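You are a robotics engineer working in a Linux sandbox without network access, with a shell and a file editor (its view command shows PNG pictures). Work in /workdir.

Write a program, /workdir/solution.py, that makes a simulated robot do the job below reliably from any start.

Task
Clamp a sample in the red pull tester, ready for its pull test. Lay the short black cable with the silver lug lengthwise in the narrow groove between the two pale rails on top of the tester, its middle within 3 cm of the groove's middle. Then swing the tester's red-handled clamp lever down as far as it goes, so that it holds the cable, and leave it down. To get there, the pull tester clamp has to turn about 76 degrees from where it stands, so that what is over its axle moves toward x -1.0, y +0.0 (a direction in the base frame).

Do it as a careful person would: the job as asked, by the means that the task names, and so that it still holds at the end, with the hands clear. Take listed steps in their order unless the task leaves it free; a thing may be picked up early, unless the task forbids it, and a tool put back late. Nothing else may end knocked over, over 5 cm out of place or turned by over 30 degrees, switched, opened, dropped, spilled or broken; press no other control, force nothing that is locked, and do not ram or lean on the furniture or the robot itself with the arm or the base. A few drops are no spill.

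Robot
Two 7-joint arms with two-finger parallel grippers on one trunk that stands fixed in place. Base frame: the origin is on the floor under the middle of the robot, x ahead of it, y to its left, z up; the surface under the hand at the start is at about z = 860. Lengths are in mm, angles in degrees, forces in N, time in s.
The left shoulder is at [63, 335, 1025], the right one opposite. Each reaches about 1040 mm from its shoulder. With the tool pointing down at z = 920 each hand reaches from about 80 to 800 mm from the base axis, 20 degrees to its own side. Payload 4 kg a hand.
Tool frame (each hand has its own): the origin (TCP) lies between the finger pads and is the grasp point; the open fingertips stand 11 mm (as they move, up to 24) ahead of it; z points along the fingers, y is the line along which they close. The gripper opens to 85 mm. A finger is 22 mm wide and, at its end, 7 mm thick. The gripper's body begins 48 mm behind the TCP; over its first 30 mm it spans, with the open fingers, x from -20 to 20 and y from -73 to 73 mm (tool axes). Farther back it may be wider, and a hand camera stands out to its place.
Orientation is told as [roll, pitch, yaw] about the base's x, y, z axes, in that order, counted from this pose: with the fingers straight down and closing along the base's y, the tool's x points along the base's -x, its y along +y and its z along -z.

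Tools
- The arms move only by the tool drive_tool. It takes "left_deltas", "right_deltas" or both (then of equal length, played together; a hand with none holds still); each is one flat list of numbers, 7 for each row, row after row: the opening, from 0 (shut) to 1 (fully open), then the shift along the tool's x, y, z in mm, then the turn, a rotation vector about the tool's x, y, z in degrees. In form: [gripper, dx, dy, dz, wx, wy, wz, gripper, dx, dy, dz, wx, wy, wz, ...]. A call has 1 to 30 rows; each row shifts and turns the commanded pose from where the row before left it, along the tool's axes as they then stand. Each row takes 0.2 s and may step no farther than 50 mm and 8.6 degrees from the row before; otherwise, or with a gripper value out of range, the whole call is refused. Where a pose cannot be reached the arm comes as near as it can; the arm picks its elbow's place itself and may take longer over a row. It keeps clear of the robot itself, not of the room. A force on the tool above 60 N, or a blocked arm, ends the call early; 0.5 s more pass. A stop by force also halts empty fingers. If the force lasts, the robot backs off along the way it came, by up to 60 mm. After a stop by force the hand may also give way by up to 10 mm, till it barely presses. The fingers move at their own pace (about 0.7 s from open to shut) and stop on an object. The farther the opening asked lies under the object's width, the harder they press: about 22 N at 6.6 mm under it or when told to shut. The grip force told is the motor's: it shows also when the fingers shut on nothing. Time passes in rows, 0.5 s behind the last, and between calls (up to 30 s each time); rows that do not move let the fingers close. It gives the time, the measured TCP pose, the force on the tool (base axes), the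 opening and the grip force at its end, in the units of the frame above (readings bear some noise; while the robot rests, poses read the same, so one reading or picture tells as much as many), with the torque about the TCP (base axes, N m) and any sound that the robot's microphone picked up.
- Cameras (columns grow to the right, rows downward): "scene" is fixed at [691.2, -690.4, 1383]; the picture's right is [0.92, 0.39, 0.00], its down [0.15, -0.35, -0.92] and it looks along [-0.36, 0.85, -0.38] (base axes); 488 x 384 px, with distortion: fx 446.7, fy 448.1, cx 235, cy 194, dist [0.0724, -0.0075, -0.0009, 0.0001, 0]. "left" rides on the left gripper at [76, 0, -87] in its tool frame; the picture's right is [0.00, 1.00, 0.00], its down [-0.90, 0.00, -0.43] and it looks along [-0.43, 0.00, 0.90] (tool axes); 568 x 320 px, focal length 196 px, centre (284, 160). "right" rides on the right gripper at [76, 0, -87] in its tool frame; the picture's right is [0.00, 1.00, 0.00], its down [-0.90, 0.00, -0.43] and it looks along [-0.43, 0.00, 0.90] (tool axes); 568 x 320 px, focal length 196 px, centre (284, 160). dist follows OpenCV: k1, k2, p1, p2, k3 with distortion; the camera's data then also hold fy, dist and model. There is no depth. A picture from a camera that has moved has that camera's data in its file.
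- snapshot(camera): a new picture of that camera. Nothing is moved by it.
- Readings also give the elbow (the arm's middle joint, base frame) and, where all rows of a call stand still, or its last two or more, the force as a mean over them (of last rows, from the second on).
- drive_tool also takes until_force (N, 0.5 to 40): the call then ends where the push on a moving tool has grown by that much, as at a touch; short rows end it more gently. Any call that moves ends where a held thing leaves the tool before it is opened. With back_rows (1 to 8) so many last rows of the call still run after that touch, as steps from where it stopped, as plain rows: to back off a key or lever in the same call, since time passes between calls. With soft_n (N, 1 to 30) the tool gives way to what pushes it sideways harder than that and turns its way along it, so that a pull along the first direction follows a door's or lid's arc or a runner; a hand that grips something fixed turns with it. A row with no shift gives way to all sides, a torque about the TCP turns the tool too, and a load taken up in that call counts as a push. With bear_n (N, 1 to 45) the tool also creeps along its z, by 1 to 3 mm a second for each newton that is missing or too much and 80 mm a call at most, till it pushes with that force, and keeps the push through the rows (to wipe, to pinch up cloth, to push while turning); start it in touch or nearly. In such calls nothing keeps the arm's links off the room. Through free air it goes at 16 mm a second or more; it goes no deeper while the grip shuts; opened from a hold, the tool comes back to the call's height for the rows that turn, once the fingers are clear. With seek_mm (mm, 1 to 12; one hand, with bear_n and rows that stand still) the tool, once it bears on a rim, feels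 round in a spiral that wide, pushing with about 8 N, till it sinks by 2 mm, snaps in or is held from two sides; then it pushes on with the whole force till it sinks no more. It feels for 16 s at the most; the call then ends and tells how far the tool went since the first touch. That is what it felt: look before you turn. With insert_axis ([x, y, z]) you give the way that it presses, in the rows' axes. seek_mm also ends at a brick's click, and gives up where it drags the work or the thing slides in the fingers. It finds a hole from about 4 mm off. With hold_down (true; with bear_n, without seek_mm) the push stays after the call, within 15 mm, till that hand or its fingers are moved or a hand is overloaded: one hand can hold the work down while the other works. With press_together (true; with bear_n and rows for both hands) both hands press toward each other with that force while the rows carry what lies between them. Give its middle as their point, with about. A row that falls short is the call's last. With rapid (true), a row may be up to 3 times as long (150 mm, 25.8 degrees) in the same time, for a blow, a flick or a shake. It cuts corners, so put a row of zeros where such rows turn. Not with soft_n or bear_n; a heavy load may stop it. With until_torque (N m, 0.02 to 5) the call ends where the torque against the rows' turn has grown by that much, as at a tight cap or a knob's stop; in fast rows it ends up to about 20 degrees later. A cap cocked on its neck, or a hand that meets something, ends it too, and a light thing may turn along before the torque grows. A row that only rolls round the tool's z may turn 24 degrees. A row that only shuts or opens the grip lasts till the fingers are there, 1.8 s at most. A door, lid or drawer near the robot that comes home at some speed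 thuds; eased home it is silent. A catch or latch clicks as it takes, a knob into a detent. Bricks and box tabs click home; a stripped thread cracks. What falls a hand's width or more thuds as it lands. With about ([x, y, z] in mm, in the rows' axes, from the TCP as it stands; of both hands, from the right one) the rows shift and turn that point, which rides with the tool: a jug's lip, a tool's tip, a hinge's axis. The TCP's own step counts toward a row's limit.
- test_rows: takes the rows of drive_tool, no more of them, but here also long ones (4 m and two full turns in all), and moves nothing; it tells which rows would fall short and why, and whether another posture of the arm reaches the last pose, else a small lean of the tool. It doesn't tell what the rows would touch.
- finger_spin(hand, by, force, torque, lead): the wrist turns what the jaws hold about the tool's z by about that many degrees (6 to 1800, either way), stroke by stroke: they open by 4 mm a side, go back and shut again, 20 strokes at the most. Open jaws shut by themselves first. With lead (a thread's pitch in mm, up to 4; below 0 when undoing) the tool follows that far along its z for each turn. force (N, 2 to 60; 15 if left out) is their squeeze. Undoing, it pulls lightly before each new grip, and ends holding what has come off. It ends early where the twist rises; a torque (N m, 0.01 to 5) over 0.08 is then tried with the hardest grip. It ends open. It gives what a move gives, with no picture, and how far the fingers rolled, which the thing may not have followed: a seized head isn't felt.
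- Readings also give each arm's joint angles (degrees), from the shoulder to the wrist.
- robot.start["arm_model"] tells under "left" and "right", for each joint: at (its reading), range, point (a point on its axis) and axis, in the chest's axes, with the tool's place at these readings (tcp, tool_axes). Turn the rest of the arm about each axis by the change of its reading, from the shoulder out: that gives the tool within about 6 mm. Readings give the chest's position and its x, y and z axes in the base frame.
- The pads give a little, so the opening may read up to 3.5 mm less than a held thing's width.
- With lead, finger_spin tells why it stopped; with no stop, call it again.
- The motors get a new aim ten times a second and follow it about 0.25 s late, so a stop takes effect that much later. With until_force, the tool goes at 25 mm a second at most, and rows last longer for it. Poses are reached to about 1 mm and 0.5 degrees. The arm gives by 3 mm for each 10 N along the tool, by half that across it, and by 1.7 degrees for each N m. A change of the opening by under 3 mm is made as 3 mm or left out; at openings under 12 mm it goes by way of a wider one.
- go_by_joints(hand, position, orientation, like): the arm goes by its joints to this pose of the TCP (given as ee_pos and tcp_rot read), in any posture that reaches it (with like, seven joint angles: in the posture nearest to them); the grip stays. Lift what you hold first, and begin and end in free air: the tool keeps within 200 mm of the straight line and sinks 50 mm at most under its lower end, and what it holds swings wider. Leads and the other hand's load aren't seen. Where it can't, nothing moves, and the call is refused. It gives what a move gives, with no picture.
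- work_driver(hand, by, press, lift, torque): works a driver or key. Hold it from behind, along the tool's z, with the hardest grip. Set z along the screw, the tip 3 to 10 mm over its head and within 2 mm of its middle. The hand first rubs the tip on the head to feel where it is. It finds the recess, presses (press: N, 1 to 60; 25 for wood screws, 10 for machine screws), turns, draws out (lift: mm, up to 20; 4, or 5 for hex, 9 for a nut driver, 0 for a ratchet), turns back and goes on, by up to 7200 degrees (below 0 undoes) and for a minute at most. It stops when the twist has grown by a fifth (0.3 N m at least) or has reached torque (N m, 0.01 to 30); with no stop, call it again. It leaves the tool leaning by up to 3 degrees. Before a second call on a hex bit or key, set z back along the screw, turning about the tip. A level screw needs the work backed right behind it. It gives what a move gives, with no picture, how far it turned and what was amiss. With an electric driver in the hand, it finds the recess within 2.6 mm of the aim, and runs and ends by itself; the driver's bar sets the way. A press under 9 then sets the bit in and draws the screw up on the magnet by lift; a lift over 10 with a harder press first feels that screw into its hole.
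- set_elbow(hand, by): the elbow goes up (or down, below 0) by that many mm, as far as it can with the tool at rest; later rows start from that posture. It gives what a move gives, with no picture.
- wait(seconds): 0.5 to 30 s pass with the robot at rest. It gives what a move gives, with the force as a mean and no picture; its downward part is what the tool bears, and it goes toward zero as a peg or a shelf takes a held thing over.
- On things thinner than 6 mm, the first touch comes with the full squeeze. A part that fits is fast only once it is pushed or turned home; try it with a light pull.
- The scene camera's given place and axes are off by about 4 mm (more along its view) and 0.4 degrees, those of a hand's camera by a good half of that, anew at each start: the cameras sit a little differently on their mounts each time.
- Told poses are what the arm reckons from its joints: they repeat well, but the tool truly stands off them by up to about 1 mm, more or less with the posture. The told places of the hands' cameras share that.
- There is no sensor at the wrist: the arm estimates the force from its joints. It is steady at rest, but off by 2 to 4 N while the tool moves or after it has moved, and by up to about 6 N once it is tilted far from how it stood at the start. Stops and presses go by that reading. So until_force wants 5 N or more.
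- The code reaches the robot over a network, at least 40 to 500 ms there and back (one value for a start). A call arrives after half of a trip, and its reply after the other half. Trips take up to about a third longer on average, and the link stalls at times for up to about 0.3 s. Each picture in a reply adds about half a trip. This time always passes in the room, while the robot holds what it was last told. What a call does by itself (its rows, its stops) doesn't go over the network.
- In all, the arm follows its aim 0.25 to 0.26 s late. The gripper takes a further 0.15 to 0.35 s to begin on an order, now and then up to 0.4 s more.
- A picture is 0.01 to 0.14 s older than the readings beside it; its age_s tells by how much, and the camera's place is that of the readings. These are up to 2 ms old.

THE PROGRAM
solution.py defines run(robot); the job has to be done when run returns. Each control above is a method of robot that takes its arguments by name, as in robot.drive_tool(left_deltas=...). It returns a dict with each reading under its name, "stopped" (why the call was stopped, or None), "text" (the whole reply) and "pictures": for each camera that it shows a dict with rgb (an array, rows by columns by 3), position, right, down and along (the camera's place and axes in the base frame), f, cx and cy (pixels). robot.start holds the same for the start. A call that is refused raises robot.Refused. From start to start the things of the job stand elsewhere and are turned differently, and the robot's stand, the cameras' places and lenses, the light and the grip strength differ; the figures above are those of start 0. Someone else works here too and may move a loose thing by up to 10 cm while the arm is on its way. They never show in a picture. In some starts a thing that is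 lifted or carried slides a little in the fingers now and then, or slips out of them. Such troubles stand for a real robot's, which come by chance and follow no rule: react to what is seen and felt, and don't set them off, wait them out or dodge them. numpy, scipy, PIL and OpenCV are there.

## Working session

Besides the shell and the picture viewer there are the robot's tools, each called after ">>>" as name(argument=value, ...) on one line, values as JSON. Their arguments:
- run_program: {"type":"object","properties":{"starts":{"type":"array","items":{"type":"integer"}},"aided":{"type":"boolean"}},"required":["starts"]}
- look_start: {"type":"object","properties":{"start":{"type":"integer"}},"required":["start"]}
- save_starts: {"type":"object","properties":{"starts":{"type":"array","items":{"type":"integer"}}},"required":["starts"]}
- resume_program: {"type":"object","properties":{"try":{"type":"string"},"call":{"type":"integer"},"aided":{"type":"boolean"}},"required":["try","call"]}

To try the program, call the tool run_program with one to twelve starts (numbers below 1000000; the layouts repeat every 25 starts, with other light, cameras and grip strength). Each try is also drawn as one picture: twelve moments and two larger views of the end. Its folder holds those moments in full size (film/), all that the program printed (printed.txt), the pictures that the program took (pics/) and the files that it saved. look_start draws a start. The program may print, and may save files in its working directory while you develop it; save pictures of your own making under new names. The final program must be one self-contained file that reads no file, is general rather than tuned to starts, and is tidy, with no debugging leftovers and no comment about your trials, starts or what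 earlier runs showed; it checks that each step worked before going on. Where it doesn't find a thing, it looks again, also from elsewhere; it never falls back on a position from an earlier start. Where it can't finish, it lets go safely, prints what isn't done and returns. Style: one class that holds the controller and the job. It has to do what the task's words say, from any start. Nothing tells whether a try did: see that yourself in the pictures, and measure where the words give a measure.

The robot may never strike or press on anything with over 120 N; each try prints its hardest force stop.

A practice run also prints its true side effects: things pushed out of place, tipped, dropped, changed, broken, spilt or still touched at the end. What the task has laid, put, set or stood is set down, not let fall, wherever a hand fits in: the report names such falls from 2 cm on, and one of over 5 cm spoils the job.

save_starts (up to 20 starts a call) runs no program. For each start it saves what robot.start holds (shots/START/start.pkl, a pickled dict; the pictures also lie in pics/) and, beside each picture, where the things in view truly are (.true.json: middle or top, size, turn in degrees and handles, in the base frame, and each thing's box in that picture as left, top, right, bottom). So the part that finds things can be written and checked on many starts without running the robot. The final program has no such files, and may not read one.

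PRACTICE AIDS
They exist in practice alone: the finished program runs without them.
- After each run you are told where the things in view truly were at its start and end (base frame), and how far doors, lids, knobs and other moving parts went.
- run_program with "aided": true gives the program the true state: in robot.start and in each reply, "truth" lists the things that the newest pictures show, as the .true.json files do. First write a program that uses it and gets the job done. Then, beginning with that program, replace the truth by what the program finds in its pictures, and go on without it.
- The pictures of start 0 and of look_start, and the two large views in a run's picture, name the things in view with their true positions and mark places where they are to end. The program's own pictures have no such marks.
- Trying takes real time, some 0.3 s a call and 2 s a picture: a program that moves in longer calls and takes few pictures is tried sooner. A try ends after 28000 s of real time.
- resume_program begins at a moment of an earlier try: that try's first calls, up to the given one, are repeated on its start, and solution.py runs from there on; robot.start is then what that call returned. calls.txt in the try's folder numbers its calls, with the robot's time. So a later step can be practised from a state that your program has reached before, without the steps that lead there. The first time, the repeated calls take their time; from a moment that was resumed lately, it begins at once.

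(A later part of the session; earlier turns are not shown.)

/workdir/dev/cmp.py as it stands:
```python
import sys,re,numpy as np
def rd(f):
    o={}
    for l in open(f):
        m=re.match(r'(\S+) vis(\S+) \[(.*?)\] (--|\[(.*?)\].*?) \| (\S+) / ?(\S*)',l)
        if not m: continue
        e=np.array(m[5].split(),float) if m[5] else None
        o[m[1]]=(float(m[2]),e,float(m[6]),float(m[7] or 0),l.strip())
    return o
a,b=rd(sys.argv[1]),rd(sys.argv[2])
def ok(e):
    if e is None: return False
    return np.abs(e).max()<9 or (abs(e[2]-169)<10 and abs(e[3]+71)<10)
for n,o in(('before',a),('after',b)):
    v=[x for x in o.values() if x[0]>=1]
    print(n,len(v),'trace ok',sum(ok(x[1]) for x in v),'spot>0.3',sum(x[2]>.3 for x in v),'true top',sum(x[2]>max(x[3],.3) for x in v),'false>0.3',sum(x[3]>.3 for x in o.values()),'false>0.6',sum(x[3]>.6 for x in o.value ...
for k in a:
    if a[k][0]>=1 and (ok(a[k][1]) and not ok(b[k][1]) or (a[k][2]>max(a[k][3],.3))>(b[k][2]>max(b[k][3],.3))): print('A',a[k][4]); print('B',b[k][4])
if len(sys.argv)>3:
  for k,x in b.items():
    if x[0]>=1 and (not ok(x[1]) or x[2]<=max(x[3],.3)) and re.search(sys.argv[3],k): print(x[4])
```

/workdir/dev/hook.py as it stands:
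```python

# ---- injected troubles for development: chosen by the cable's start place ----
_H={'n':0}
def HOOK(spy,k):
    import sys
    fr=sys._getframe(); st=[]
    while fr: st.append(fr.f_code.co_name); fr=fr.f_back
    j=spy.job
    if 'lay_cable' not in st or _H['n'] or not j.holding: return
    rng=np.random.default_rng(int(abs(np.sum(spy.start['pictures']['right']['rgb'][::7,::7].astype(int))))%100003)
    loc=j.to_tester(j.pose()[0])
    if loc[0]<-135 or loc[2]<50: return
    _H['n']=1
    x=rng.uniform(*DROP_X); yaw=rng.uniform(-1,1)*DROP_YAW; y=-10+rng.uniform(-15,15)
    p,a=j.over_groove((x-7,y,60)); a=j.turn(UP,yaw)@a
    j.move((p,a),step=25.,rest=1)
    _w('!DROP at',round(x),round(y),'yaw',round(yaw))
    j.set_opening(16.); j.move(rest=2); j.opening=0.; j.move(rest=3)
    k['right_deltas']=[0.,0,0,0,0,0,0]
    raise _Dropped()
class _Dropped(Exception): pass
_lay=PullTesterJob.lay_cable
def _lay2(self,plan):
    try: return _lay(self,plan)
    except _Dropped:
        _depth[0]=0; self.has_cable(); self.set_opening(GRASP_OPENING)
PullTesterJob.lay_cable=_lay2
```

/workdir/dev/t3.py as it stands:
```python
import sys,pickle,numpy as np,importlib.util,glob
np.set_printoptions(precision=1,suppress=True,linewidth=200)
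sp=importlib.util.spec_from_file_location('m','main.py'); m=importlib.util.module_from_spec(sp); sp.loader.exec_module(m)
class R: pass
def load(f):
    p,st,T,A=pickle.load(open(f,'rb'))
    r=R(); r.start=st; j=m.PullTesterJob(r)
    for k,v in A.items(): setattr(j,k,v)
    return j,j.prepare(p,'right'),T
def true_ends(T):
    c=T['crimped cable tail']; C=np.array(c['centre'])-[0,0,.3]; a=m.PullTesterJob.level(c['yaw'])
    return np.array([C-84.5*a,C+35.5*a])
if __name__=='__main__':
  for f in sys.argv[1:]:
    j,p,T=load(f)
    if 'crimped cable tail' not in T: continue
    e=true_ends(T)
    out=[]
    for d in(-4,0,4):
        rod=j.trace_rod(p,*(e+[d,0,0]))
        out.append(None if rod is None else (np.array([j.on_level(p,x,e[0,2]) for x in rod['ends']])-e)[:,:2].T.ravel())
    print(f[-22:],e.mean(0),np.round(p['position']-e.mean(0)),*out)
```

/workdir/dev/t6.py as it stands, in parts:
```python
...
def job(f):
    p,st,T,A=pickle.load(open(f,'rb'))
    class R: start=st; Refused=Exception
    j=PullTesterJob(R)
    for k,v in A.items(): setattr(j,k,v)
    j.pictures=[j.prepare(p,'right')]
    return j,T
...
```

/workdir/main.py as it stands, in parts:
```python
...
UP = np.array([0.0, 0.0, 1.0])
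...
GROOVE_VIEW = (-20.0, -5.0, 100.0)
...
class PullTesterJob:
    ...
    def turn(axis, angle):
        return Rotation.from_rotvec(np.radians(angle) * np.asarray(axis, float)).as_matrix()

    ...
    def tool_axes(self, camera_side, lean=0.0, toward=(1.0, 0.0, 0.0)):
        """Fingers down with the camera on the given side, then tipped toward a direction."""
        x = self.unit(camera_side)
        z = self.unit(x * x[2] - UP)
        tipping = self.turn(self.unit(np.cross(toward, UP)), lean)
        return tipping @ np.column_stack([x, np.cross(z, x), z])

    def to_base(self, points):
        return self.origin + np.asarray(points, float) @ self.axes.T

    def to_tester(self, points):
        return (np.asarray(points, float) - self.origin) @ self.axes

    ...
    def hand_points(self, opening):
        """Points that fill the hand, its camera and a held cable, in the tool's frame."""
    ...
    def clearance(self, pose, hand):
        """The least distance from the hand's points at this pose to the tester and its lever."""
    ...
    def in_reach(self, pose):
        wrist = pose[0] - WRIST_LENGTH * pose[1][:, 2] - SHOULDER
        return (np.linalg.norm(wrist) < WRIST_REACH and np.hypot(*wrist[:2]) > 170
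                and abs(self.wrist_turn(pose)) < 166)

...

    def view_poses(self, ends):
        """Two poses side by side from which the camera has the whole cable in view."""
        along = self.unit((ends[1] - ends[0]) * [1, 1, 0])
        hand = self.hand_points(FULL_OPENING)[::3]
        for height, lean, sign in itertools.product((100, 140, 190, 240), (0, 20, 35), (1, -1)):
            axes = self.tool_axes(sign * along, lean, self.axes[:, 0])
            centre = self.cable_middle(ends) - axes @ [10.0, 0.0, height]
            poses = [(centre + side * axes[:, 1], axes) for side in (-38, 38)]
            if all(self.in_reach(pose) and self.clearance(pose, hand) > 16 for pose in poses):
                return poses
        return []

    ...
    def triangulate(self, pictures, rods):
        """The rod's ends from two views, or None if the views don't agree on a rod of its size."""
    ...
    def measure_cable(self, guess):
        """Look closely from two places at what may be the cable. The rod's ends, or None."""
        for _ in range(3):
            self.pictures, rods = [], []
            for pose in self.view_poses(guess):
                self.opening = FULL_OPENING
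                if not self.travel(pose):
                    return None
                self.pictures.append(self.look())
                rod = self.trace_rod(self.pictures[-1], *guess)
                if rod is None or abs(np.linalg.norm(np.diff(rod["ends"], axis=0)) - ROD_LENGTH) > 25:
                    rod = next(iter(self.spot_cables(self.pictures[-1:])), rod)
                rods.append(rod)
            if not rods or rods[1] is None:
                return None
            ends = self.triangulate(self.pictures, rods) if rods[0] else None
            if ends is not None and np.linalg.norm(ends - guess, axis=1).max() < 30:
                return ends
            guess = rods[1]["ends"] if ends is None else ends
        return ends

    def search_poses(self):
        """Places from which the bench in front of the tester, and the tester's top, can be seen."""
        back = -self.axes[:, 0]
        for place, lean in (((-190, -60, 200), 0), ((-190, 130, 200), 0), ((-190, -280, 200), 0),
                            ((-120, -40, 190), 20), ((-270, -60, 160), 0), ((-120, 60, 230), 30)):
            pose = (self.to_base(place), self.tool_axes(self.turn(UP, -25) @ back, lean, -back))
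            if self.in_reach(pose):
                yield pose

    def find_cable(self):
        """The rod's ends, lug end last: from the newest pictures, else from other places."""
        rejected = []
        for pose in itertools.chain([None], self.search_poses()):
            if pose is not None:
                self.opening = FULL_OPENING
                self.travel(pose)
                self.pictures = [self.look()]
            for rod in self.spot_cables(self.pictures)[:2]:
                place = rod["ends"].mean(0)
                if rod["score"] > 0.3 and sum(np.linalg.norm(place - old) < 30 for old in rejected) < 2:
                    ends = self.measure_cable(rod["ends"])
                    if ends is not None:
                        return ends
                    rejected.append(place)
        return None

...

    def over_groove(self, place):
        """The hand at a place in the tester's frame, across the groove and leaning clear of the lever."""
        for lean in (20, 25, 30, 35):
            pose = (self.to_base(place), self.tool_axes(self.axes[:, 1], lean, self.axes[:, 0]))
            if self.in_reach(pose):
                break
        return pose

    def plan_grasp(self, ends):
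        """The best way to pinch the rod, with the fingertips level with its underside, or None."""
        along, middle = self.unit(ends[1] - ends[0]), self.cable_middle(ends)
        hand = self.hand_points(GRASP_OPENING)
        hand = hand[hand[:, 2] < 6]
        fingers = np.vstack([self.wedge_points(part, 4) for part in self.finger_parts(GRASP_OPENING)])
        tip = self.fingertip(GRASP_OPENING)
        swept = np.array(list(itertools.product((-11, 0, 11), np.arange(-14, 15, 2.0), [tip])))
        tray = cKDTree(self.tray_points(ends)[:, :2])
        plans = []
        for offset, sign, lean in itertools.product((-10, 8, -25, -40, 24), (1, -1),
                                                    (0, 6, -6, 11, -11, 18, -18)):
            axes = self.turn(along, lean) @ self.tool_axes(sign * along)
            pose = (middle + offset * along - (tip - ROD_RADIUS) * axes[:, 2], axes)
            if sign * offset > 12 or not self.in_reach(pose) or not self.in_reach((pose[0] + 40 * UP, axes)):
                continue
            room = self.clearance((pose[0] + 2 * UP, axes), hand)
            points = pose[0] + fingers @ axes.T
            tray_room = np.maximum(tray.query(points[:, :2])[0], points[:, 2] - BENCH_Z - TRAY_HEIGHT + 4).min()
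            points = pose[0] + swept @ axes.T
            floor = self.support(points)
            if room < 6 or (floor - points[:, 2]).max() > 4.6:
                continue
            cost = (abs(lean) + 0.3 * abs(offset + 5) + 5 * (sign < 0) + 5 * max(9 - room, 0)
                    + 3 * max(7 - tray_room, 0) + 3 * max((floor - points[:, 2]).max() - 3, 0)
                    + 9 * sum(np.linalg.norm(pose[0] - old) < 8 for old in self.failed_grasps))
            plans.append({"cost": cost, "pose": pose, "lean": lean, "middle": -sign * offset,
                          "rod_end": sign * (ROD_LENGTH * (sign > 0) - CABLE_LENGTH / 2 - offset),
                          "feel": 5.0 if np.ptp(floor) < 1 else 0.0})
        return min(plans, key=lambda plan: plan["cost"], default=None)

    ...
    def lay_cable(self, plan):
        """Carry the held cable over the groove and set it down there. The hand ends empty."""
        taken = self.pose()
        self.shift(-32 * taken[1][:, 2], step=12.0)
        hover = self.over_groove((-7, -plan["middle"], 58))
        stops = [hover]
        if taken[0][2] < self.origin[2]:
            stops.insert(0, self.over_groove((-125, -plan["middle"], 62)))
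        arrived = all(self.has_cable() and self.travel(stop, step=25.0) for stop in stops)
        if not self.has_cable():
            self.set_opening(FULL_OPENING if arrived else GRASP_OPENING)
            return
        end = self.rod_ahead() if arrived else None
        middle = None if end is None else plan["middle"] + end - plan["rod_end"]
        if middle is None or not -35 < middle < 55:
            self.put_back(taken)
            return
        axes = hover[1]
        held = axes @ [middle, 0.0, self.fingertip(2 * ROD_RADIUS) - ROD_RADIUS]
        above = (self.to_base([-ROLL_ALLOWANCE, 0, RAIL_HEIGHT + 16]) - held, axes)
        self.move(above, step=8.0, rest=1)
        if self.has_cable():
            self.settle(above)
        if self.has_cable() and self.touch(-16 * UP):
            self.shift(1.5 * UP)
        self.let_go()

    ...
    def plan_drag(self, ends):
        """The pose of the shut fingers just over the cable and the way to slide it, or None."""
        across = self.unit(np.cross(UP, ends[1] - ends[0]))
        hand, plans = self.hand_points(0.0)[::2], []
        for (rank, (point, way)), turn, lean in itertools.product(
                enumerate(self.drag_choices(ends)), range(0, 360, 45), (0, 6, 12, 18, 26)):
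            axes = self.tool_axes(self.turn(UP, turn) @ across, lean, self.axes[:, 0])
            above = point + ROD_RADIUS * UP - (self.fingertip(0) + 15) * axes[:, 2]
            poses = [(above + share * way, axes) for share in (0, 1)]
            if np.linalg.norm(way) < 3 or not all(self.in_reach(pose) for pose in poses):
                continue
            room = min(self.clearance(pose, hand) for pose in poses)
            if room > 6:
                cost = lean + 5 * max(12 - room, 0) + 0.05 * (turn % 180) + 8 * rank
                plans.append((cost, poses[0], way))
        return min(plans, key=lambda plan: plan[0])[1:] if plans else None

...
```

```bash
cd /workdir && python3 - <<'EOF'
s=open('main.py').read()
s=s.replace('def view_poses(self, ends):','def view_poses(self, ends, sides):')
s=s.replace('for side in (-38, 38)]','for side in sides]')
old='''        for _ in range(3):
            self.pictures, rods = [], []
            for pose in self.view_poses(guess):
'''
new='''        for sides in ((-38, 38), (50, -15), (-55, 10)):
            self.pictures, rods, ends = [], [], None
            for pose in self.view_poses(guess, sides):
'''
assert old in s
s=s.replace(old,new)
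old=s[s.index('            if not rods or rods[1] is None:'):s.index('    def search_poses')]
new='''            if rods and not any(rods):
                return None
            if rods and all(rods):
                ends = self.triangulate(self.pictures, rods)
            if ends is not None and np.linalg.norm(ends - guess, axis=1).max() < 30:
                return ends
            if rods:
                guess = (rods[1] or rods[0])["ends"] if ends is None else ends
        return ends

'''
s=s.replace(old,new)
old=s[s.index('    def search_poses'):s.index('    def find_cable')]
new='''    def search_poses(self):
        """Places from which the bench in front of the tester, and the tester's top, can be seen."""
        forward = self.axes[:, 0]
        poses = [(self.to_base(place), self.tool_axes(self.turn(UP, 155) @ forward, lean, forward))
                 for place, lean in (((-190, -60, 200), 0), ((-190, -280, 200), 0),
                                     ((-170, 130, 200), 20), ((-270, -60, 160), 0))]
        poses.insert(1, self.over_groove((-70, 0, 130)))
        poses += [self.over_groove(GROOVE_VIEW), self.over_groove((-170, 60, 90)),
                  self.over_groove((-170, -120, 90))]
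        return [pose for pose in poses if self.in_reach(pose)]

'''
s=s.replace(old,new)
open('main.py','w').write(s)
EOF
sed -n '/def measure_cable/,/def tray_points/p' main.py; python3 dev/t5.py $(ls runs/01[0-4]_*/s*.pkl) > /tmp/after.txt;python3 dev/cmp.py /tmp/after2.txt /tmp/after.txt '^01[0-24]' | cut -c1-150
python3 - <<'EOF'
import sys; sys.path.insert(0,'dev')
from t6 import *
import glob
for d in sorted(glob.glob('runs/01[12]_*')):
    j,T=job(d+'/s05.pkl'); hand=j.hand_points(85.)
    P=j.search_poses(); print(d,j.origin,len(P),[round(j.clearance(p,hand)) for p in P])
EOF
```

```text
    def measure_cable(self, guess):
        """Look closely from two places at what may be the cable. The rod's ends, or None."""
        for sides in ((-38, 38), (50, -15), (-55, 10)):
            self.pictures, rods, ends = [], [], None
            for pose in self.view_poses(guess, sides):
                self.opening = FULL_OPENING
                if not self.travel(pose):
                    return None
                self.pictures.append(self.look())
                rod = self.trace_rod(self.pictures[-1], *guess)
                if rod is None or abs(np.linalg.norm(np.diff(rod["ends"], axis=0)) - ROD_LENGTH) > 25:
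                    rod = next(iter(self.spot_cables(self.pictures[-1:])), rod)
                rods.append(rod)
            if rods and not any(rods):
                return None
            if rods and all(rods):
                ends = self.triangulate(self.pictures, rods)
            if ends is not None and np.linalg.norm(ends - guess, axis=1).max() < 30:
                return ends
            if rods:
                guess = (rods[1] or rods[0])["ends"] if ends is None else ends
        return ends

    def search_poses(self):
        """Places from which the bench in front of the tester, and the tester's top, can be seen."""
        forward = self.axes[:, 0]
        poses = [(self.to_base(place), self.tool_axes(self.turn(UP, 155) @ forward, lean, forward))
                 for place, lean in (((-190, -60, 200), 0), ((-190, -280, 200), 0),
                                     ((-170, 130, 200), 20), ((-270, -60, 160), 0))]
        poses.insert(1, self.over_groove((-70, 0, 130)))
        poses += [self.over_groove(GROOVE_VIEW), self.over_groove((-170, 60, 90)),
                  self.over_groove((-170, -120, 90))]
        return [pose for pose in poses if self.in_reach(pose)]

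    def find_cable(self):
        """The rod's ends, lug end last: from the newest pictures, else from other places."""
        rejected = []
        for pose in itertools.chain([None], self.search_poses()):
            if pose is not None:
                self.opening = FULL_OPENING
                self.travel(pose)
                self.pictures = [self.look()]
            for rod in self.spot_cables(self.pictures)[:2]:
                place = rod["ends"].mean(0)
                if rod["score"] > 0.3 and sum(np.linalg.norm(place - old) < 30 for old in rejected) < 2:
                    ends = self.measure_cable(rod["ends"])
                    if ends is not None:
                        return ends
                    rejected.append(place)
        return None

    def tray_points(self, ends):
before 369 trace ok 345 spot>0.3 352 true top 349 false>0.3 43 false>0.6 10
after 369 trace ok 358 spot>0.3 363 true top 360 false>0.3 36 false>0.6 9
A 013_start65/s07 vis1.0 [-49.  59. 180.] [-2.   0.8 -2.6 -4.4] m0.23 l0.52 d0.73 | 0.92 / 0.89 [ -3. -15.   5.]
B 013_start65/s07 vis1.0 [-49.  59. 180.] [-2.   0.8 -2.6 -4.4] m0.23 l0.52 d0.73 | 0.92 / 0.92 [ -3. -17.   5.]
010_start26/s10 vis1.0 [-45.  79. 128.] [-0.3 -0.3 -9.5 -5.2] m0.06 l0.39 d0.55 | 0.58 /
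010_start26/s11 vis1.0 [-53.  80. 145.] [ 0.8  1.3 -9.  -4.4] m0.01 l0.33 d0.78 | 0.69 /
010_start26/s12 vis1.0 [-92.  58. 164.] [ 2.5  1.6 -9.6 -5.5] m-0.09 l0.21 d1.15 | 0.83 /
010_start26/s14 vis1.0 [-23. -92. 137.] [2.3 1.2 3.5 9.3] m0.04 l0.32 d1.11 | 0.76 /
010_start26/s38 vis1.0 [-94.  61. 166.] [-1.2  0.2 -6.3 -3.3] m-0.12 l0.22 d0.85 | 0.55 / 0.56 [ -4. -18.   4.]
010_start5/s14 vis1.0 [-95.  62. 166.] [-1.1  1.9 -9.3 -4.5] m0.06 l0.32 d0.78 | 0.81 /
runs/011_start10 [649.3 -11.  940. ] 8 [166, 39, 135, 189, 217, 27, 109, 60]
runs/011_start19 [650. -61. 940.] 8 [166, 39, 135, 189, 217, 27, 109, 60]
runs/012_start52 [649.9  -9.  940. ] 8 [166, 39, 135, 189, 217, 27, 109, 60]
runs/012_start53 [601.2 -63.  940. ] 8 [166, 39, 135, 189, 217, 27, 109, 60]
runs/012_start54 [650.4 -13.  940. ] 8 [166, 39, 135, 189, 217, 27, 109, 60]
runs/012_start56 [650.4 -63.  940. ] 8 [166, 39, 135, 189, 217, 27, 109, 60]
runs/012_start57 [649.8  41.  940. ] 7 [166, 39, 135, 217, 27, 109, 60]
runs/012_start58 [600.7  -7.  940. ] 8 [166, 39, 135, 189, 217, 27, 109, 60]
runs/012_start59 [598.9  -9.  940. ] 8 [166, 39, 135, 189, 217, 27, 109, 60]
runs/012_start61 [599.2  39.  940. ] 8 [166, 39, 135, 189, 217, 27, 109, 60]
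runs/012_start62 [599.6 -13.  940. ] 8 [166, 39, 135, 189, 217, 27, 109, 60]
runs/012_start64 [599.1  37.  940. ] 8 [166, 39, 135, 189, 217, 27, 109, 60]
```

```bash
cd /workdir && (cat main.py dev/tail.py dev/hook.py; echo "DROP_X=(-45,25); DROP_YAW=12") > solution.py; cat > dev/rec.sh <<'EOF'
#!/bin/bash
for d in "$@"; do echo "== $d $(grep END $d/log.txt) snaps $(grep -c snap $d/log.txt)"; grep -E "DROP|TRUE|plan_|cable_in_groove|between|< grasp_cable|!|find_cable None|measure_cable None|put_back t|Error|push_lever [TF]" $d/log.txt | sed -E 's/ +/ /g; s/snap ([0-9]+) call.*TRUE/s\1/; s/pose:\(\[[^)]*\), //; s/, middle:.*//' | awk '{k=$0; sub(/^ *s[0-9]+/,"",k); if($0 ~ /^ *s[0-9]+/){ if(k!=last) printf "%s |",$0; last=k} else printf "%s |",$0}' | sed 's/cable_in_groove/cig/g; s/< //g' | cut -c1-${W:-1200}; echo; done
EOF
chmod +x dev/rec.sh
```

```text
(no output)
```

>>> run_program(starts=[66,67,72,73,74], aided=true)

```text
start 66: the program ran to its end; ended at 123 s after 81 calls; force stops 0; side effects: none; picture: runs/015_start66/film.png
truly, at the start (base frame, mm): crimped cable tail middle [433.0, -171.0, 865.0], turned 90.0 degrees; pull tester groove top [650.0, -60.0, 940.0], turned -90.0 degrees; pull tester clamp middle [684.0, -10.0, 1037.0], turned to 80.0 degrees (shut 0.0, open 80.0); bag of cable ties middle [481.0, 99.0, 866.0]; pull tester zero button middle [574.0, -110.0, 912.0], slid to -0.0 (shut 0.0, open 4.0); pull tester wheel middle [658.0, -256.0, 990.0], turned to 0.0 degrees (shut 0.0, open 360.0); stripped cable tail middle [465.0, -380.0, 868.0], turned -90.0 degrees; hot air dial middle [540.0, 325.0, 891.0], turned to -0.0 degrees (shut 0.0, open 120.0); stripped cable tail middle [490.0, -380.0, 868.0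], turned -90.0 degrees; stripped tail tray middle [490.0, -380.0, 872.0], turned -180.0 degrees; length of yellow wire middle [448.0, 352.0, 862.0]; sleeved cable tail middle [429.0, 366.0, 865.0], turned -94.0 degrees; stripped cable tail middle [515.0, -380.0, 868.0], turned -90.0 degrees
truly, at the end (base frame, mm): crimped cable tail middle [688.0, -54.0, 945.0], turned 97.0 degrees; pull tester groove top [650.0, -60.0, 940.0], turned -90.0 degrees; pull tester clamp middle [684.0, -10.0, 1037.0], turned to 80.0 degrees (shut 0.0, open 80.0); pull tester zero button middle [574.0, -110.0, 912.0], slid to -0.0 (shut 0.0, open 4.0); pull tester wheel middle [658.0, -256.0, 990.0], turned to 0.0 degrees (shut 0.0, open 360.0); bag of cable ties middle [481.0, 99.0, 866.0]; stripped cable tail middle [490.0, -380.0, 868.0], turned -90.0 degrees; stripped cable tail middle [465.0, -380.0, 868.0], turned -90.0 degrees; stripped cable tail middle [515.0, -380.0, 868.0], turned -90.0 degrees; stripped tail tray middle [490.0, -380.0, 872.0], turned -180.0 degrees; sleeved cable tail middle [429.0, 366.0, 865.0], turned -94.0 degrees; wiring bench first drawer middle [531.0, -50.0, 735.0], slid to 0.0 (shut 0.0, open 360.0); length of yellow wire middle [448.0, 352.0, 862.0]
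truly, parts that move: pull tester clamp turns from 0 (shut) to 80 (open) degrees: 80 at the start, 80 to 80 on the way, 80 at the end; pull tester zero button slides from 0 (shut) to 4 (open) mm: -0 at the start, -0 to -0 on the way, -0 at the end; pull tester wheel turns from 0 (shut) to 360 (open) degrees: 0 at the start, 0 to 0 on the way, 0 at the end; hot air dial turns from 0 (shut) to 120 (open) degrees: -0 at the start, -0 to -0 on the way, -0 at the end; wiring bench first drawer slides from 0 (shut) to 360 (open) mm: 0 at the start, 0 to 0 on the way, 0 at the end; crimp press ram slides from 0 (shut) to 44 (open) mm: -0 at the start, -0 to -0 on the way, -0 at the end
Not done: the cable is not seen lying in the groove.
Not done: the clamp lever is not seen all the way down.

start 67: the program ran to its end; ended at 112 s after 79 calls; force stops 0; side effects: none; picture: runs/015_start67/film.png
truly, at the start (base frame, mm): crimped cable tail middle [487.0, -109.0, 865.0], turned 90.0 degrees; pull tester groove top [650.0, -60.0, 940.0], turned -90.0 degrees; pull tester clamp middle [684.0, -10.0, 1037.0], turned to 80.0 degrees (shut 0.0, open 80.0); bag of cable ties middle [481.0, 100.0, 866.0]; pull tester zero button middle [574.0, -110.0, 912.0], slid to -0.0 (shut 0.0, open 4.0); pull tester wheel middle [658.0, -256.0, 990.0], turned to 0.0 degrees (shut 0.0, open 360.0); stripped cable tail middle [465.0, -380.0, 868.0], turned -90.0 degrees; hot air dial middle [539.0, 325.0, 891.0], turned to -0.0 degrees (shut 0.0, open 120.0); stripped cable tail middle [490.0, -380.0, 868.0], turned -90.0 degrees; stripped tail tray middle [490.0, -380.0, 872.0], turned -180.0 degrees; length of yellow wire middle [448.0, 352.0, 862.0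]; stripped cable tail middle [515.0, -380.0, 868.0], turned -90.0 degrees; sleeved cable tail middle [429.0, 366.0, 865.0], turned -94.0 degrees
truly, at the end (base frame, mm): crimped cable tail middle [651.0, -62.0, 945.0], turned -89.0 degrees; pull tester groove top [650.0, -60.0, 940.0], turned -90.0 degrees; pull tester clamp middle [617.0, -10.0, 957.0], turned to -0.0 degrees (shut 0.0, open 80.0); pull tester zero button middle [574.0, -110.0, 912.0], slid to -0.0 (shut 0.0, open 4.0); pull tester wheel middle [658.0, -256.0, 990.0], turned to 0.0 degrees (shut 0.0, open 360.0); bag of cable ties middle [481.0, 100.0, 866.0]; stripped cable tail middle [490.0, -380.0, 868.0], turned -90.0 degrees; stripped cable tail middle [465.0, -380.0, 868.0], turned -90.0 degrees; stripped cable tail middle [515.0, -380.0, 868.0], turned -90.0 degrees; sleeved cable tail middle [429.0, 366.0, 865.0], turned -94.0 degrees; stripped tail tray middle [490.0, -380.0, 872.0], turned -180.0 degrees; wiring bench first drawer middle [531.0, -50.0, 735.0], slid to 0.0 (shut 0.0, open 360.0); length of yellow wire middle [448.0, 352.0, 862.0]
truly, parts that move: pull tester clamp turns from 0 (shut) to 80 (open) degrees: 80 at the start, -0 to 80 on the way, -0 at the end; pull tester zero button slides from 0 (shut) to 4 (open) mm: -0 at the start, -0 to -0 on the way, -0 at the end; pull tester wheel turns from 0 (shut) to 360 (open) degrees: 0 at the start, 0 to 0 on the way, 0 at the end; hot air dial turns from 0 (shut) to 120 (open) degrees: -0 at the start, -0 to -0 on the way, -0 at the end; wiring bench first drawer slides from 0 (shut) to 360 (open) mm: 0 at the start, 0 to 0 on the way, 0 at the end
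Done: the cable lies in the groove and the clamp lever is down.

start 72: the program ran to its end; ended at 263 s after 169 calls; force stops 0; side effects: none; picture: runs/015_start72/film.png
truly, at the start (base frame, mm): crimped cable tail middle [376.0, -16.0, 865.0], turned 90.0 degrees; pull tester groove top [650.0, -10.0, 940.0], turned -90.0 degrees; pull tester clamp middle [684.0, 40.0, 1037.0], turned to 80.0 degrees (shut 0.0, open 80.0); bag of cable ties middle [481.0, 149.0, 866.0]; pull tester zero button middle [574.0, -60.0, 912.0], slid to -0.0 (shut 0.0, open 4.0); pull tester wheel middle [658.0, -206.0, 990.0], turned to 0.0 degrees (shut 0.0, open 360.0); stripped cable tail middle [465.0, -330.0, 868.0], turned -90.0 degrees; stripped cable tail middle [490.0, -330.0, 868.0], turned -90.0 degrees; stripped tail tray middle [490.0, -330.0, 872.0], turned -180.0 degrees; stripped cable tail middle [515.0, -330.0, 868.0], turned -90.0 degrees; length of yellow wire middle [448.0, 402.0, 862.0]; hot air dial middle [540.0, 375.0, 891.0], turned to 0.0 degrees (shut 0.0, open 120.0); sleeved cable tail middle [429.0, 416.0, 865.0], turned -94.0 degrees
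truly, at the end (base frame, mm): crimped cable tail middle [689.0, -1.0, 945.0], turned 99.0 degrees; pull tester groove top [650.0, -10.0, 940.0], turned -90.0 degrees; pull tester clamp middle [684.0, 40.0, 1037.0], turned to 80.0 degrees (shut 0.0, open 80.0); pull tester zero button middle [574.0, -60.0, 912.0], slid to -0.0 (shut 0.0, open 4.0); pull tester wheel middle [658.0, -206.0, 990.0], turned to 0.0 degrees (shut 0.0, open 360.0); bag of cable ties middle [481.0, 149.0, 866.0]; sleeved cable tail middle [429.0, 416.0, 865.0], turned -94.0 degrees; stripped cable tail middle [490.0, -330.0, 868.0], turned -90.0 degrees; stripped cable tail middle [465.0, -330.0, 868.0], turned -90.0 degrees; stripped cable tail middle [515.0, -330.0, 868.0], turned -90.0 degrees; stripped tail tray middle [490.0, -330.0, 872.0], turned -180.0 degrees; length of yellow wire middle [448.0, 402.0, 862.0]; wiring bench first drawer middle [531.0, 0.0, 735.0], slid to 0.0 (shut 0.0, open 360.0); hot air dial middle [540.0, 375.0, 891.0], turned to 0.0 degrees (shut 0.0, open 120.0)
truly, parts that move: pull tester clamp turns from 0 (shut) to 80 (open) degrees: 80 at the start, 80 to 80 on the way, 80 at the end; pull tester zero button slides from 0 (shut) to 4 (open) mm: -0 at the start, -0 to -0 on the way, -0 at the end; pull tester wheel turns from 0 (shut) to 360 (open) degrees: 0 at the start, 0 to 0 on the way, 0 at the end; hot air dial turns from 0 (shut) to 120 (open) degrees: 0 at the start, 0 to 0 on the way, 0 at the end; wiring bench first drawer slides from 0 (shut) to 360 (open) mm: 0 at the start, 0 to 0 on the way, 0 at the end
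Not done: the cable is not seen lying in the groove.
Not done: the clamp lever is not seen all the way down.

start 73: the program ran to its end; ended at 138 s after 89 calls; force stops 0; side effects: none; picture: runs/015_start73/film.png
truly, at the start (base frame, mm): crimped cable tail middle [400.0, -186.0, 865.0], turned 90.0 degrees; pull tester groove top [650.0, -60.0, 940.0], turned -90.0 degrees; pull tester clamp middle [684.0, -10.0, 1037.0], turned to 80.0 degrees (shut 0.0, open 80.0); bag of cable ties middle [481.0, 99.0, 866.0]; pull tester zero button middle [574.0, -110.0, 912.0], slid to -0.0 (shut 0.0, open 4.0); pull tester wheel middle [658.0, -256.0, 990.0], turned to 0.0 degrees (shut 0.0, open 360.0); stripped cable tail middle [465.0, -380.0, 868.0], turned -90.0 degrees; hot air dial middle [540.0, 325.0, 891.0], turned to 0.0 degrees (shut 0.0, open 120.0); stripped cable tail middle [490.0, -380.0, 868.0], turned -90.0 degrees; stripped tail tray middle [490.0, -380.0, 872.0], turned -180.0 degrees; length of yellow wire middle [448.0, 352.0, 862.0]; stripped cable tail middle [515.0, -380.0, 868.0], turned -90.0 degrees; sleeved cable tail middle [429.0, 366.0, 865.0], turned -94.0 degrees
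truly, at the end (base frame, mm): crimped cable tail middle [653.0, -61.0, 947.0], turned -90.0 degrees; pull tester groove top [650.0, -60.0, 940.0], turned -90.0 degrees; pull tester clamp middle [617.0, -10.0, 957.0], turned to -0.0 degrees (shut 0.0, open 80.0); pull tester zero button middle [574.0, -110.0, 912.0], slid to -0.0 (shut 0.0, open 4.0); pull tester wheel middle [658.0, -256.0, 990.0], turned to 0.0 degrees (shut 0.0, open 360.0); bag of cable ties middle [481.0, 99.0, 866.0]; stripped cable tail middle [490.0, -380.0, 868.0], turned -90.0 degrees; stripped cable tail middle [465.0, -380.0, 868.0], turned -90.0 degrees; stripped cable tail middle [515.0, -380.0, 868.0], turned -90.0 degrees; stripped tail tray middle [490.0, -380.0, 872.0], turned -180.0 degrees; sleeved cable tail middle [429.0, 366.0, 865.0], turned -94.0 degrees; wiring bench first drawer middle [531.0, -50.0, 735.0], slid to 0.0 (shut 0.0, open 360.0); length of yellow wire middle [448.0, 352.0, 862.0]
truly, parts that move: pull tester clamp turns from 0 (shut) to 80 (open) degrees: 80 at the start, -0 to 80 on the way, -0 at the end; pull tester zero button slides from 0 (shut) to 4 (open) mm: -0 at the start, -0 to -0 on the way, -0 at the end; pull tester wheel turns from 0 (shut) to 360 (open) degrees: 0 at the start, 0 to 0 on the way, 0 at the end; hot air dial turns from 0 (shut) to 120 (open) degrees: 0 at the start, 0 to 0 on the way, 0 at the end; wiring bench first drawer slides from 0 (shut) to 360 (open) mm: 0 at the start, 0 to 0 on the way, 0 at the end
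Done: the cable lies in the groove and the clamp lever is down.

start 74: the program ran to its end; ended at 121 s after 65 calls; force stops 0; side effects: none; picture: runs/015_start74/film.png
truly, at the start (base frame, mm): crimped cable tail middle [332.0, 134.0, 865.0], turned 90.0 degrees; pull tester groove top [600.0, 40.0, 940.0], turned -90.0 degrees; pull tester clamp middle [634.0, 90.0, 1037.0], turned to 80.0 degrees (shut 0.0, open 80.0); pull tester wheel middle [608.0, -156.0, 990.0], turned to 0.0 degrees (shut 0.0, open 360.0); bag of cable ties middle [431.0, 199.0, 866.0]; pull tester zero button middle [524.0, -10.0, 912.0], slid to -0.0 (shut 0.0, open 4.0); stripped cable tail middle [415.0, -280.0, 868.0], turned -90.0 degrees; stripped cable tail middle [440.0, -280.0, 868.0], turned -90.0 degrees; stripped tail tray middle [440.0, -280.0, 872.0], turned -180.0 degrees; stripped cable tail middle [465.0, -280.0, 868.0], turned -90.0 degrees; hot air dial middle [490.0, 425.0, 891.0], turned to 0.0 degrees (shut 0.0, open 120.0); length of yellow wire middle [398.0, 452.0, 862.0]; sleeved cable tail middle [379.0, 466.0, 865.0], turned -94.0 degrees
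truly, at the end (base frame, mm): crimped cable tail middle [637.0, 54.0, 945.0], turned 96.0 degrees; pull tester groove top [600.0, 40.0, 940.0], turned -90.0 degrees; pull tester clamp middle [634.0, 90.0, 1037.0], turned to 80.0 degrees (shut 0.0, open 80.0); pull tester zero button middle [524.0, -10.0, 912.0], slid to -0.0 (shut 0.0, open 4.0); pull tester wheel middle [608.0, -156.0, 990.0], turned to 0.0 degrees (shut 0.0, open 360.0); bag of cable ties middle [431.0, 199.0, 866.0]; sleeved cable tail middle [379.0, 466.0, 865.0], turned -94.0 degrees; length of yellow wire middle [398.0, 452.0, 862.0]; hot air dial middle [490.0, 425.0, 891.0], turned to 0.0 degrees (shut 0.0, open 120.0); stripped cable tail middle [440.0, -280.0, 868.0], turned -90.0 degrees; stripped cable tail middle [415.0, -280.0, 868.0], turned -90.0 degrees; stripped cable tail middle [465.0, -280.0, 868.0], turned -90.0 degrees; stripped tail tray middle [440.0, -280.0, 872.0], turned -180.0 degrees; wiring bench first drawer middle [481.0, 50.0, 735.0], slid to 0.0 (shut 0.0, open 360.0)
truly, parts that move: pull tester clamp turns from 0 (shut) to 80 (open) degrees: 80 at the start, 80 to 80 on the way, 80 at the end; pull tester wheel turns from 0 (shut) to 360 (open) degrees: 0 at the start, 0 to 0 on the way, 0 at the end; pull tester zero button slides from 0 (shut) to 4 (open) mm: -0 at the start, -0 to -0 on the way, -0 at the end; hot air dial turns from 0 (shut) to 120 (open) degrees: 0 at the start, 0 to 0 on the way, 0 at the end; wiring bench first drawer slides from 0 (shut) to 360 (open) mm: 0 at the start, 0 to 0 on the way, 0 at the end
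Not done: the cable is not seen lying in the groove.
Not done: the clamp lever is not seen all the way down.
```

```bash
cd /workdir && W=1300 dev/rec.sh runs/015_*
```

```text
== runs/015_start66  END False False snaps 25
 s1 [433.0, -171.0, 865.0] 90.0 0 80.0 | plan_grasp {cost:1.50, lean:0 | grasp_cable True  | !DROP at 21 -3 yaw -7 | s7 [677.0, -55.0, 945.0] 90.0 0 80.0 | cig False  | plan_grasp None  | between_rails False  | cig False  | plan_drag (([ 674.1 -105.4 988. ], []), [16.2 0. 0. ])  | s13 [688.0, -54.0, 945.0] 97.0 0 80.0 | cig False  | measure_cable None  | measure_cable None  | measure_cable None  | find_cable None  | cig False  |

== runs/015_start67  END True True snaps 16
 s1 [487.0, -109.0, 865.0] 90.0 0 80.0 | plan_grasp {cost:1.50, lean:0 | grasp_cable True  | !DROP at -40 -22 yaw -5 | s7 [614.0, -73.0, 945.0] 86.0 0 80.0 | cig False  | plan_grasp {cost:6.50, lean:0 | between_rails False  | cig False  | grasp_cable True  | s12 [649.0, -59.0, 978.0] -90.0 20 80.0 | s13 [651.0, -62.0, 945.0] -89.0 0 80.0 | cig True  | push_lever True  | s15 [651.0, -62.0, 945.0] -89.0 0 -0.0 | cig True  |

== runs/015_start72  END False False snaps 44
 s1 [376.0, -16.0, 865.0] 90.0 0 80.0 | plan_grasp {cost:1.50, lean:0 | grasp_cable True  | !DROP at 20 -2 yaw -3 | s7 [682.0, -3.0, 945.0] 94.0 0 80.0 | cig False  | plan_grasp None  | between_rails False  | cig False  | plan_drag (([676.3 -53.1 987.4], []), [8.3 0. 0. ])  | s11 [689.0, -2.0, 945.0] 99.0 0 80.0 | cig False  | plan_grasp None  | between_rails False  | cig False  | plan_drag (([687.6 -51.2 987.4], []), [-3. -0. -0.])  | cig False  | plan_grasp None  | between_rails False  | cig False  | plan_drag (([688.5 -50.9 987.4], []), [-3.9 -0. -0. ])  | cig False  | plan_grasp None  | between_rails False  | cig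 False  | plan_drag (([688.7 -50.5 987.4], []), [-4.1 -0. -0. ])  | s23 [689.0, -2.0, 945.0] 100.0 0 80.0 | cig False  | plan_grasp None  | between_rails False  | cig False  | plan_drag (([688.9 -51. 987.4], []), [-4.3 -0. -0. ])  | cig False  | plan_grasp None  | between_rails False  | cig False  | plan_drag (([688.7 -50.7 987.4], []), [-4.2 -0. -0. ])  | s31 [689.0, -2.0, 945.0] 99.0 0 80.0 | cig False  | plan_grasp None  | between_rails False  | cig False  | plan_drag (([688.6 -50.7 987.4], []), [-4. -0. -0.])  | cig False  | plan_grasp None  | between_rails False  | cig False  | plan_drag (([688.4 -50.5 987.4], []), [-3.8 -0. -0. ])  | cig False  | plan_grasp None

== runs/015_start73  END True True snaps 21
 s1 [400.0, -186.0, 865.0] 90.0 0 80.0 | plan_grasp {cost:1.50, lean:0 | grasp_cable True  | !DROP at -22 -5 yaw -10 | s7 [601.0, -47.0, 947.0] 76.0 90 80.0 | cig False  | plan_grasp {cost:6.50, lean:0 | between_rails False  | cig False  | grasp_cable True  | s14 [650.0, -62.0, 978.0] -91.0 110 80.0 | s15 [653.0, -61.0, 947.0] -90.0 90 80.0 | cig False  | plan_grasp None  | between_rails True  | cig True  | push_lever True  | s20 [653.0, -61.0, 947.0] -90.0 90 -0.0 | cig True  |

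== runs/015_start74  END False False snaps 19
 s1 [332.0, 134.0, 865.0] 90.0 0 80.0 | plan_grasp {cost:1.50, lean:0 | grasp_cable True  | !DROP at 22 5 yaw -11 | s7 [633.0, 54.0, 945.0] 93.0 0 80.0 | cig False  | plan_grasp None  | between_rails False  | cig False  | plan_drag (([635.9 -1. 988. ], []), [ 7.1 -0. 0. ])  | s11 [637.0, 54.0, 945.0] 96.0 0 80.0 | cig False  | plan_grasp None  | between_rails False  | cig False  | plan_drag (([626.7 23.3 984.3], []), [ 3.3 -0. 0. ])  | cig False  | plan_grasp None  | between_rails False  | cig False  | plan_drag None  | cig False  |
```

```bash
cd /workdir && cp main.py dev/main_v5.py && python3 - <<'EOF'
s=open('main.py').read()
old=s[s.index('    def over_groove(self, place):'):s.index('    def plan_grasp')]
new='''    def over_groove(self, place, facing=1):
        """The hand at a place in the tester's frame, across the groove and leaning off the lever."""
        for lean in (20, 25, 30, 35):
            axes = self.tool_axes(facing * self.axes[:, 1], lean, self.axes[:, 0])
            if self.in_reach((self.to_base(place), axes)):
                break
        return self.to_base(place), axes

'''
s=s.replace(old,new)
s=s.replace('if sign * offset > 12 or not self.in_reach(pose) or not','if not self.in_reach(pose) or not')
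s=s.replace('5 * (sign < 0) + 5 * max(9 - room, 0)','5 * (sign < 0) + 8 * (sign * offset > 12) + 5 * max(9 - room, 0)')
old='''        hover = self.over_groove((-7, -plan["middle"], 58))
        stops = [hover]
        if taken[0][2] < self.origin[2]:
            stops.insert(0, self.over_groove((-125, -plan["middle"], 62)))
'''
new='''        facing = 1 if plan["middle"] > -12 else -1
        hover = self.over_groove((-7, -facing * plan["middle"], 58), facing)
        stops = [hover]
        if taken[0][2] < self.origin[2]:
            stops.insert(0, self.over_groove((-125, -facing * plan["middle"], 62), facing))
'''
assert old in s
s=s.replace(old,new)
s=s.replace("if np.linalg.norm(way) < 3 or not all(","if np.linalg.norm(way) < 5 or not all(")
open('main.py','w').write(s)
EOF
python3 - <<'EOF'
import sys; sys.path.insert(0,'dev')
from t6 import *
from t3 import true_ends
for f in ('runs/015_start66/s13.pkl','runs/015_start72/s11.pkl','runs/015_start74/s11.pkl','runs/015_start72/s07.pkl','runs/015_start74/s07.pkl','runs/015_start66/s07.pkl'):
    j,T=job(f); e=true_ends(T); e[:,2]=944.5
    p=j.plan_grasp(e); print(f,j.to_tester(e).ravel(),p and {k:v for k,v in p.items() if k!='pose'})
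j.holding=False
hand=j.hand_points(17.); hand=hand[hand[:,2]<0]
for facing in(1,-1):
    print(facing,[(y,round(j.clearance(j.over_groove((-10,y,24),facing),hand)),round(j.clearance(j.over_groove((-25,y,66),facing),hand))) for y in range(-70,50,10)])
EOF
sed -n '/^ *> drag_cable/,$p' runs/015_start66/log.txt | sed -E 's/ +/ /g; s/TRUE.*//' | cut -c1-170 | head -48
```

```text
runs/015_start66/s13.pkl [ 47.8 -77.    4.5  33.5  42.2   4.5] {'cost': 29.5, 'lean': -6, 'middle': -40, 'rod_end': 44.5, 'feel': 5.0}
runs/015_start72/s11.pkl [ 53.4 -76.6   4.5  35.   41.9   4.5] {'cost': 34.5, 'lean': -11, 'middle': -40, 'rod_end': 44.5, 'feel': 5.0}
runs/015_start74/s11.pkl [ 42.9 -64.7   4.5  29.6  54.6   4.5] {'cost': np.float64(46.19028790656), 'lean': -18, 'middle': -40, 'rod_end': 44.5, 'feel': 5.0}
runs/015_start72/s07.pkl [ 39.  -78.4   4.5  31.1  41.3   4.5] {'cost': 34.5, 'lean': -11, 'middle': -40, 'rod_end': 44.5, 'feel': 5.0}
runs/015_start74/s07.pkl [ 34.5 -65.1   4.5  27.5  54.7   4.5] {'cost': np.float64(44.81797673373205), 'lean': -18, 'middle': -40, 'rod_end': 44.5, 'feel': 5.0}
runs/015_start66/s07.pkl [ 26.5 -78.6   4.5  26.8  41.4   4.5] None
1 [(-70, 16, 41), (-60, 16, 49), (-50, 16, 52), (-40, 16, 52), (-30, 16, 48), (-20, 16, 41), (-10, 16, 31), (0, 16, 22), (10, 10, 13), (20, 0, 4), (30, -7, 0), (40, -7, 0)]
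-1 [(-70, -12, 24), (-60, -2, 24), (-50, 8, 26), (-40, 16, 30), (-30, 16, 37), (-20, 16, 41), (-10, 16, 31), (0, 16, 22), (10, 10, 13), (20, 0, 4), (30, -7, 0), (40, -7, 0)]
 > drag_cable t 50.1
 < settle None [674.0, -105.6, 988.0] F[-0.2, -0.2, -1.9] w0.0
 p [ 24.8 -44.2 34.3] [-1.1, 0.0, -0.8]
 < touch True [675.2, -105.1, 974.3] F[-1.1, 0.0, -0.8] w0.0
 p [ 41.5 -43.7 34.2] [-3.5, 0.9, 9.4]
 p [ 34. -43.6 105.3] [-1.9, 1.3, -0.4]
 < drag_cable None 
 < travel False 
 snap 13 call 48 [630.3, -67.0, 1032.0] [19.6, -0.4, -89.7] J7 60.7 
 < cable_in_groove False 
 > find_cable t 72.5
 < spot_cables ({ends:[ 699.6 -139.9 944.5 685.1 -19.9 944.5], metal:0.07, lug:0.48, step:0.89, depth:1.42, warmth:0.89, score:0.92}) 
 > measure_cable t 72.5
 snap 14 call 50 [602.2, -70.8, 998.2] [34.2, -3.9, -84.0] J7 48.1 
 < trace_rod {ends:[ 699.8 -140.4 944.6 685.1 -18.3 944.7], metal:0.11, lug:0.45, step:0.73, depth:1.42, warmth:0.62} 
 < travel False 
 < measure_cable None 
 snap 15 call 54 [462.2, -122.3, 1133.9] [-0.3, 0.2, -24.7] J7 125.1 
 < spot_cables ({ends:[ 638.4 -223. 944.5 637.7 -77.4 944.5], metal:0.00, lug:0.42, step:-0.07, depth:0.79, warmth:0.89, score:0.05}, {ends:[626.6 104.1 944.5 641.7 -7.6 
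 snap 16 call 56 [580.7, -61.1, 1062.3] [19.6, -0.3, -89.6] J7 56.6 
 < spot_cables ({ends:[ 700. -139. 944.5 685.6 -20. 944.5], metal:0.10, lug:0.51, step:0.91, depth:1.38, warmth:0.90, score:1.00}, {ends:[ 699.8 -138.7 944.5 685.7 -19.8 
 > measure_cable t 84.6
 snap 17 call 58 [602.4, -71.0, 997.7] [34.3, -4.1, -84.1] J7 46.1 
 < trace_rod {ends:[ 700. -140.5 944.3 685.3 -18.4 944.4], metal:0.13, lug:0.47, step:0.79, depth:1.42, warmth:0.59} 
 < travel False 
 < measure_cable None 
 snap 18 call 62 [462.9, -342.5, 1134.7] [-0.1, 0.2, -24.6] J7 142.8 
 < spot_cables ({ends:[ 701.2 -134.4 944.5 687.6 -12.5 944.5], metal:0.06, lug:0.29, step:0.56, depth:1.32, warmth:0.67, score:0.87}, {ends:[ 701.2 -134.3 944.5 686.8 -6.
 snap 19 call 64 [480.1, 68.0, 1132.8] [8.2, -18.0, -26.1] J7 89.6 
 < spot_cables ({ends:[ 698.9 -134.1 944.5 687.4 -20.2 944.5], metal:0.10, lug:0.10, step:0.71, depth:0.94, warmth:0.69, score:0.91}, {ends:[ 699. -134.3 944.5 687.3 -20.
 snap 20 call 66 [381.2, -123.4, 1094.2] [-0.1, 0.3, -24.5] J7 108.7 
 < spot_cables ({ends:[ 639.6 -196.4 944.5 638.3 -86.4 944.5], metal:0.00, lug:0.00, step:-0.06, depth:0.71, warmth:0.60, score:0.23}, {ends:[ 639.6 -196.4 944.5 638.3 -8
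 < travel False 
 snap 21 call 69 [630.5, -67.0, 1032.0] [19.5, -0.3, -89.5] J7 45.8 
 < spot_cables ({ends:[ 699.6 -139.9 944.5 685. -19.9 944.5], metal:0.15, lug:0.57, step:0.93, depth:1.38, warmth:0.89, score:0.99}) 
 snap 22 call 71 [480.0, -3.3, 1022.6] [19.5, -0.3, -89.5] J7 25.8 
 < spot_cables ({ends:[ 683.4 2.5 944.5 696.4 -113.3 944.5], metal:0.00, lug:0.11, step:-0.34, depth:1.17, warmth:0.23, score:0.43}, {ends:[ 683.3 2.3 944.5 696.5 -112.7 
 snap 23 call 73 [480.8, -183.5, 1023.5] [19.5, -0.3, -89.5] J7 52.5 
 < spot_cables ({ends:[ 665.1 -172.8 944.5 663.5 -51.5 944.5], metal:0.00, lug:0.39, step:-0.03, depth:0.73, warmth:0.83, score:0.39}, {ends:[ 466.3 -310.5 864.5 466.5 -4
 > measure_cable t 111.4
 snap 24 call 75 [594.5, -99.1, 1017.6] [19.5, -0.3, -89.0] J7 46.0 
 < trace_rod None 
 < spot_cables ({ends:[ 699.5 -138.8 944.5 685. -17.7 944.5], metal:0.12, lug:0.51, step:0.82, depth:1.36, warmth:0.91, score:0.97}, {ends:[ 699.5 -139.5 944.5 685. -17.5
 < travel False 
 < measure_cable None 
 < find_cable None 
 < travel False 
 snap 25 call 80 [630.5, -67.3, 1031.6] [19.6, -0.3, -89.5] J7 45.9 
```

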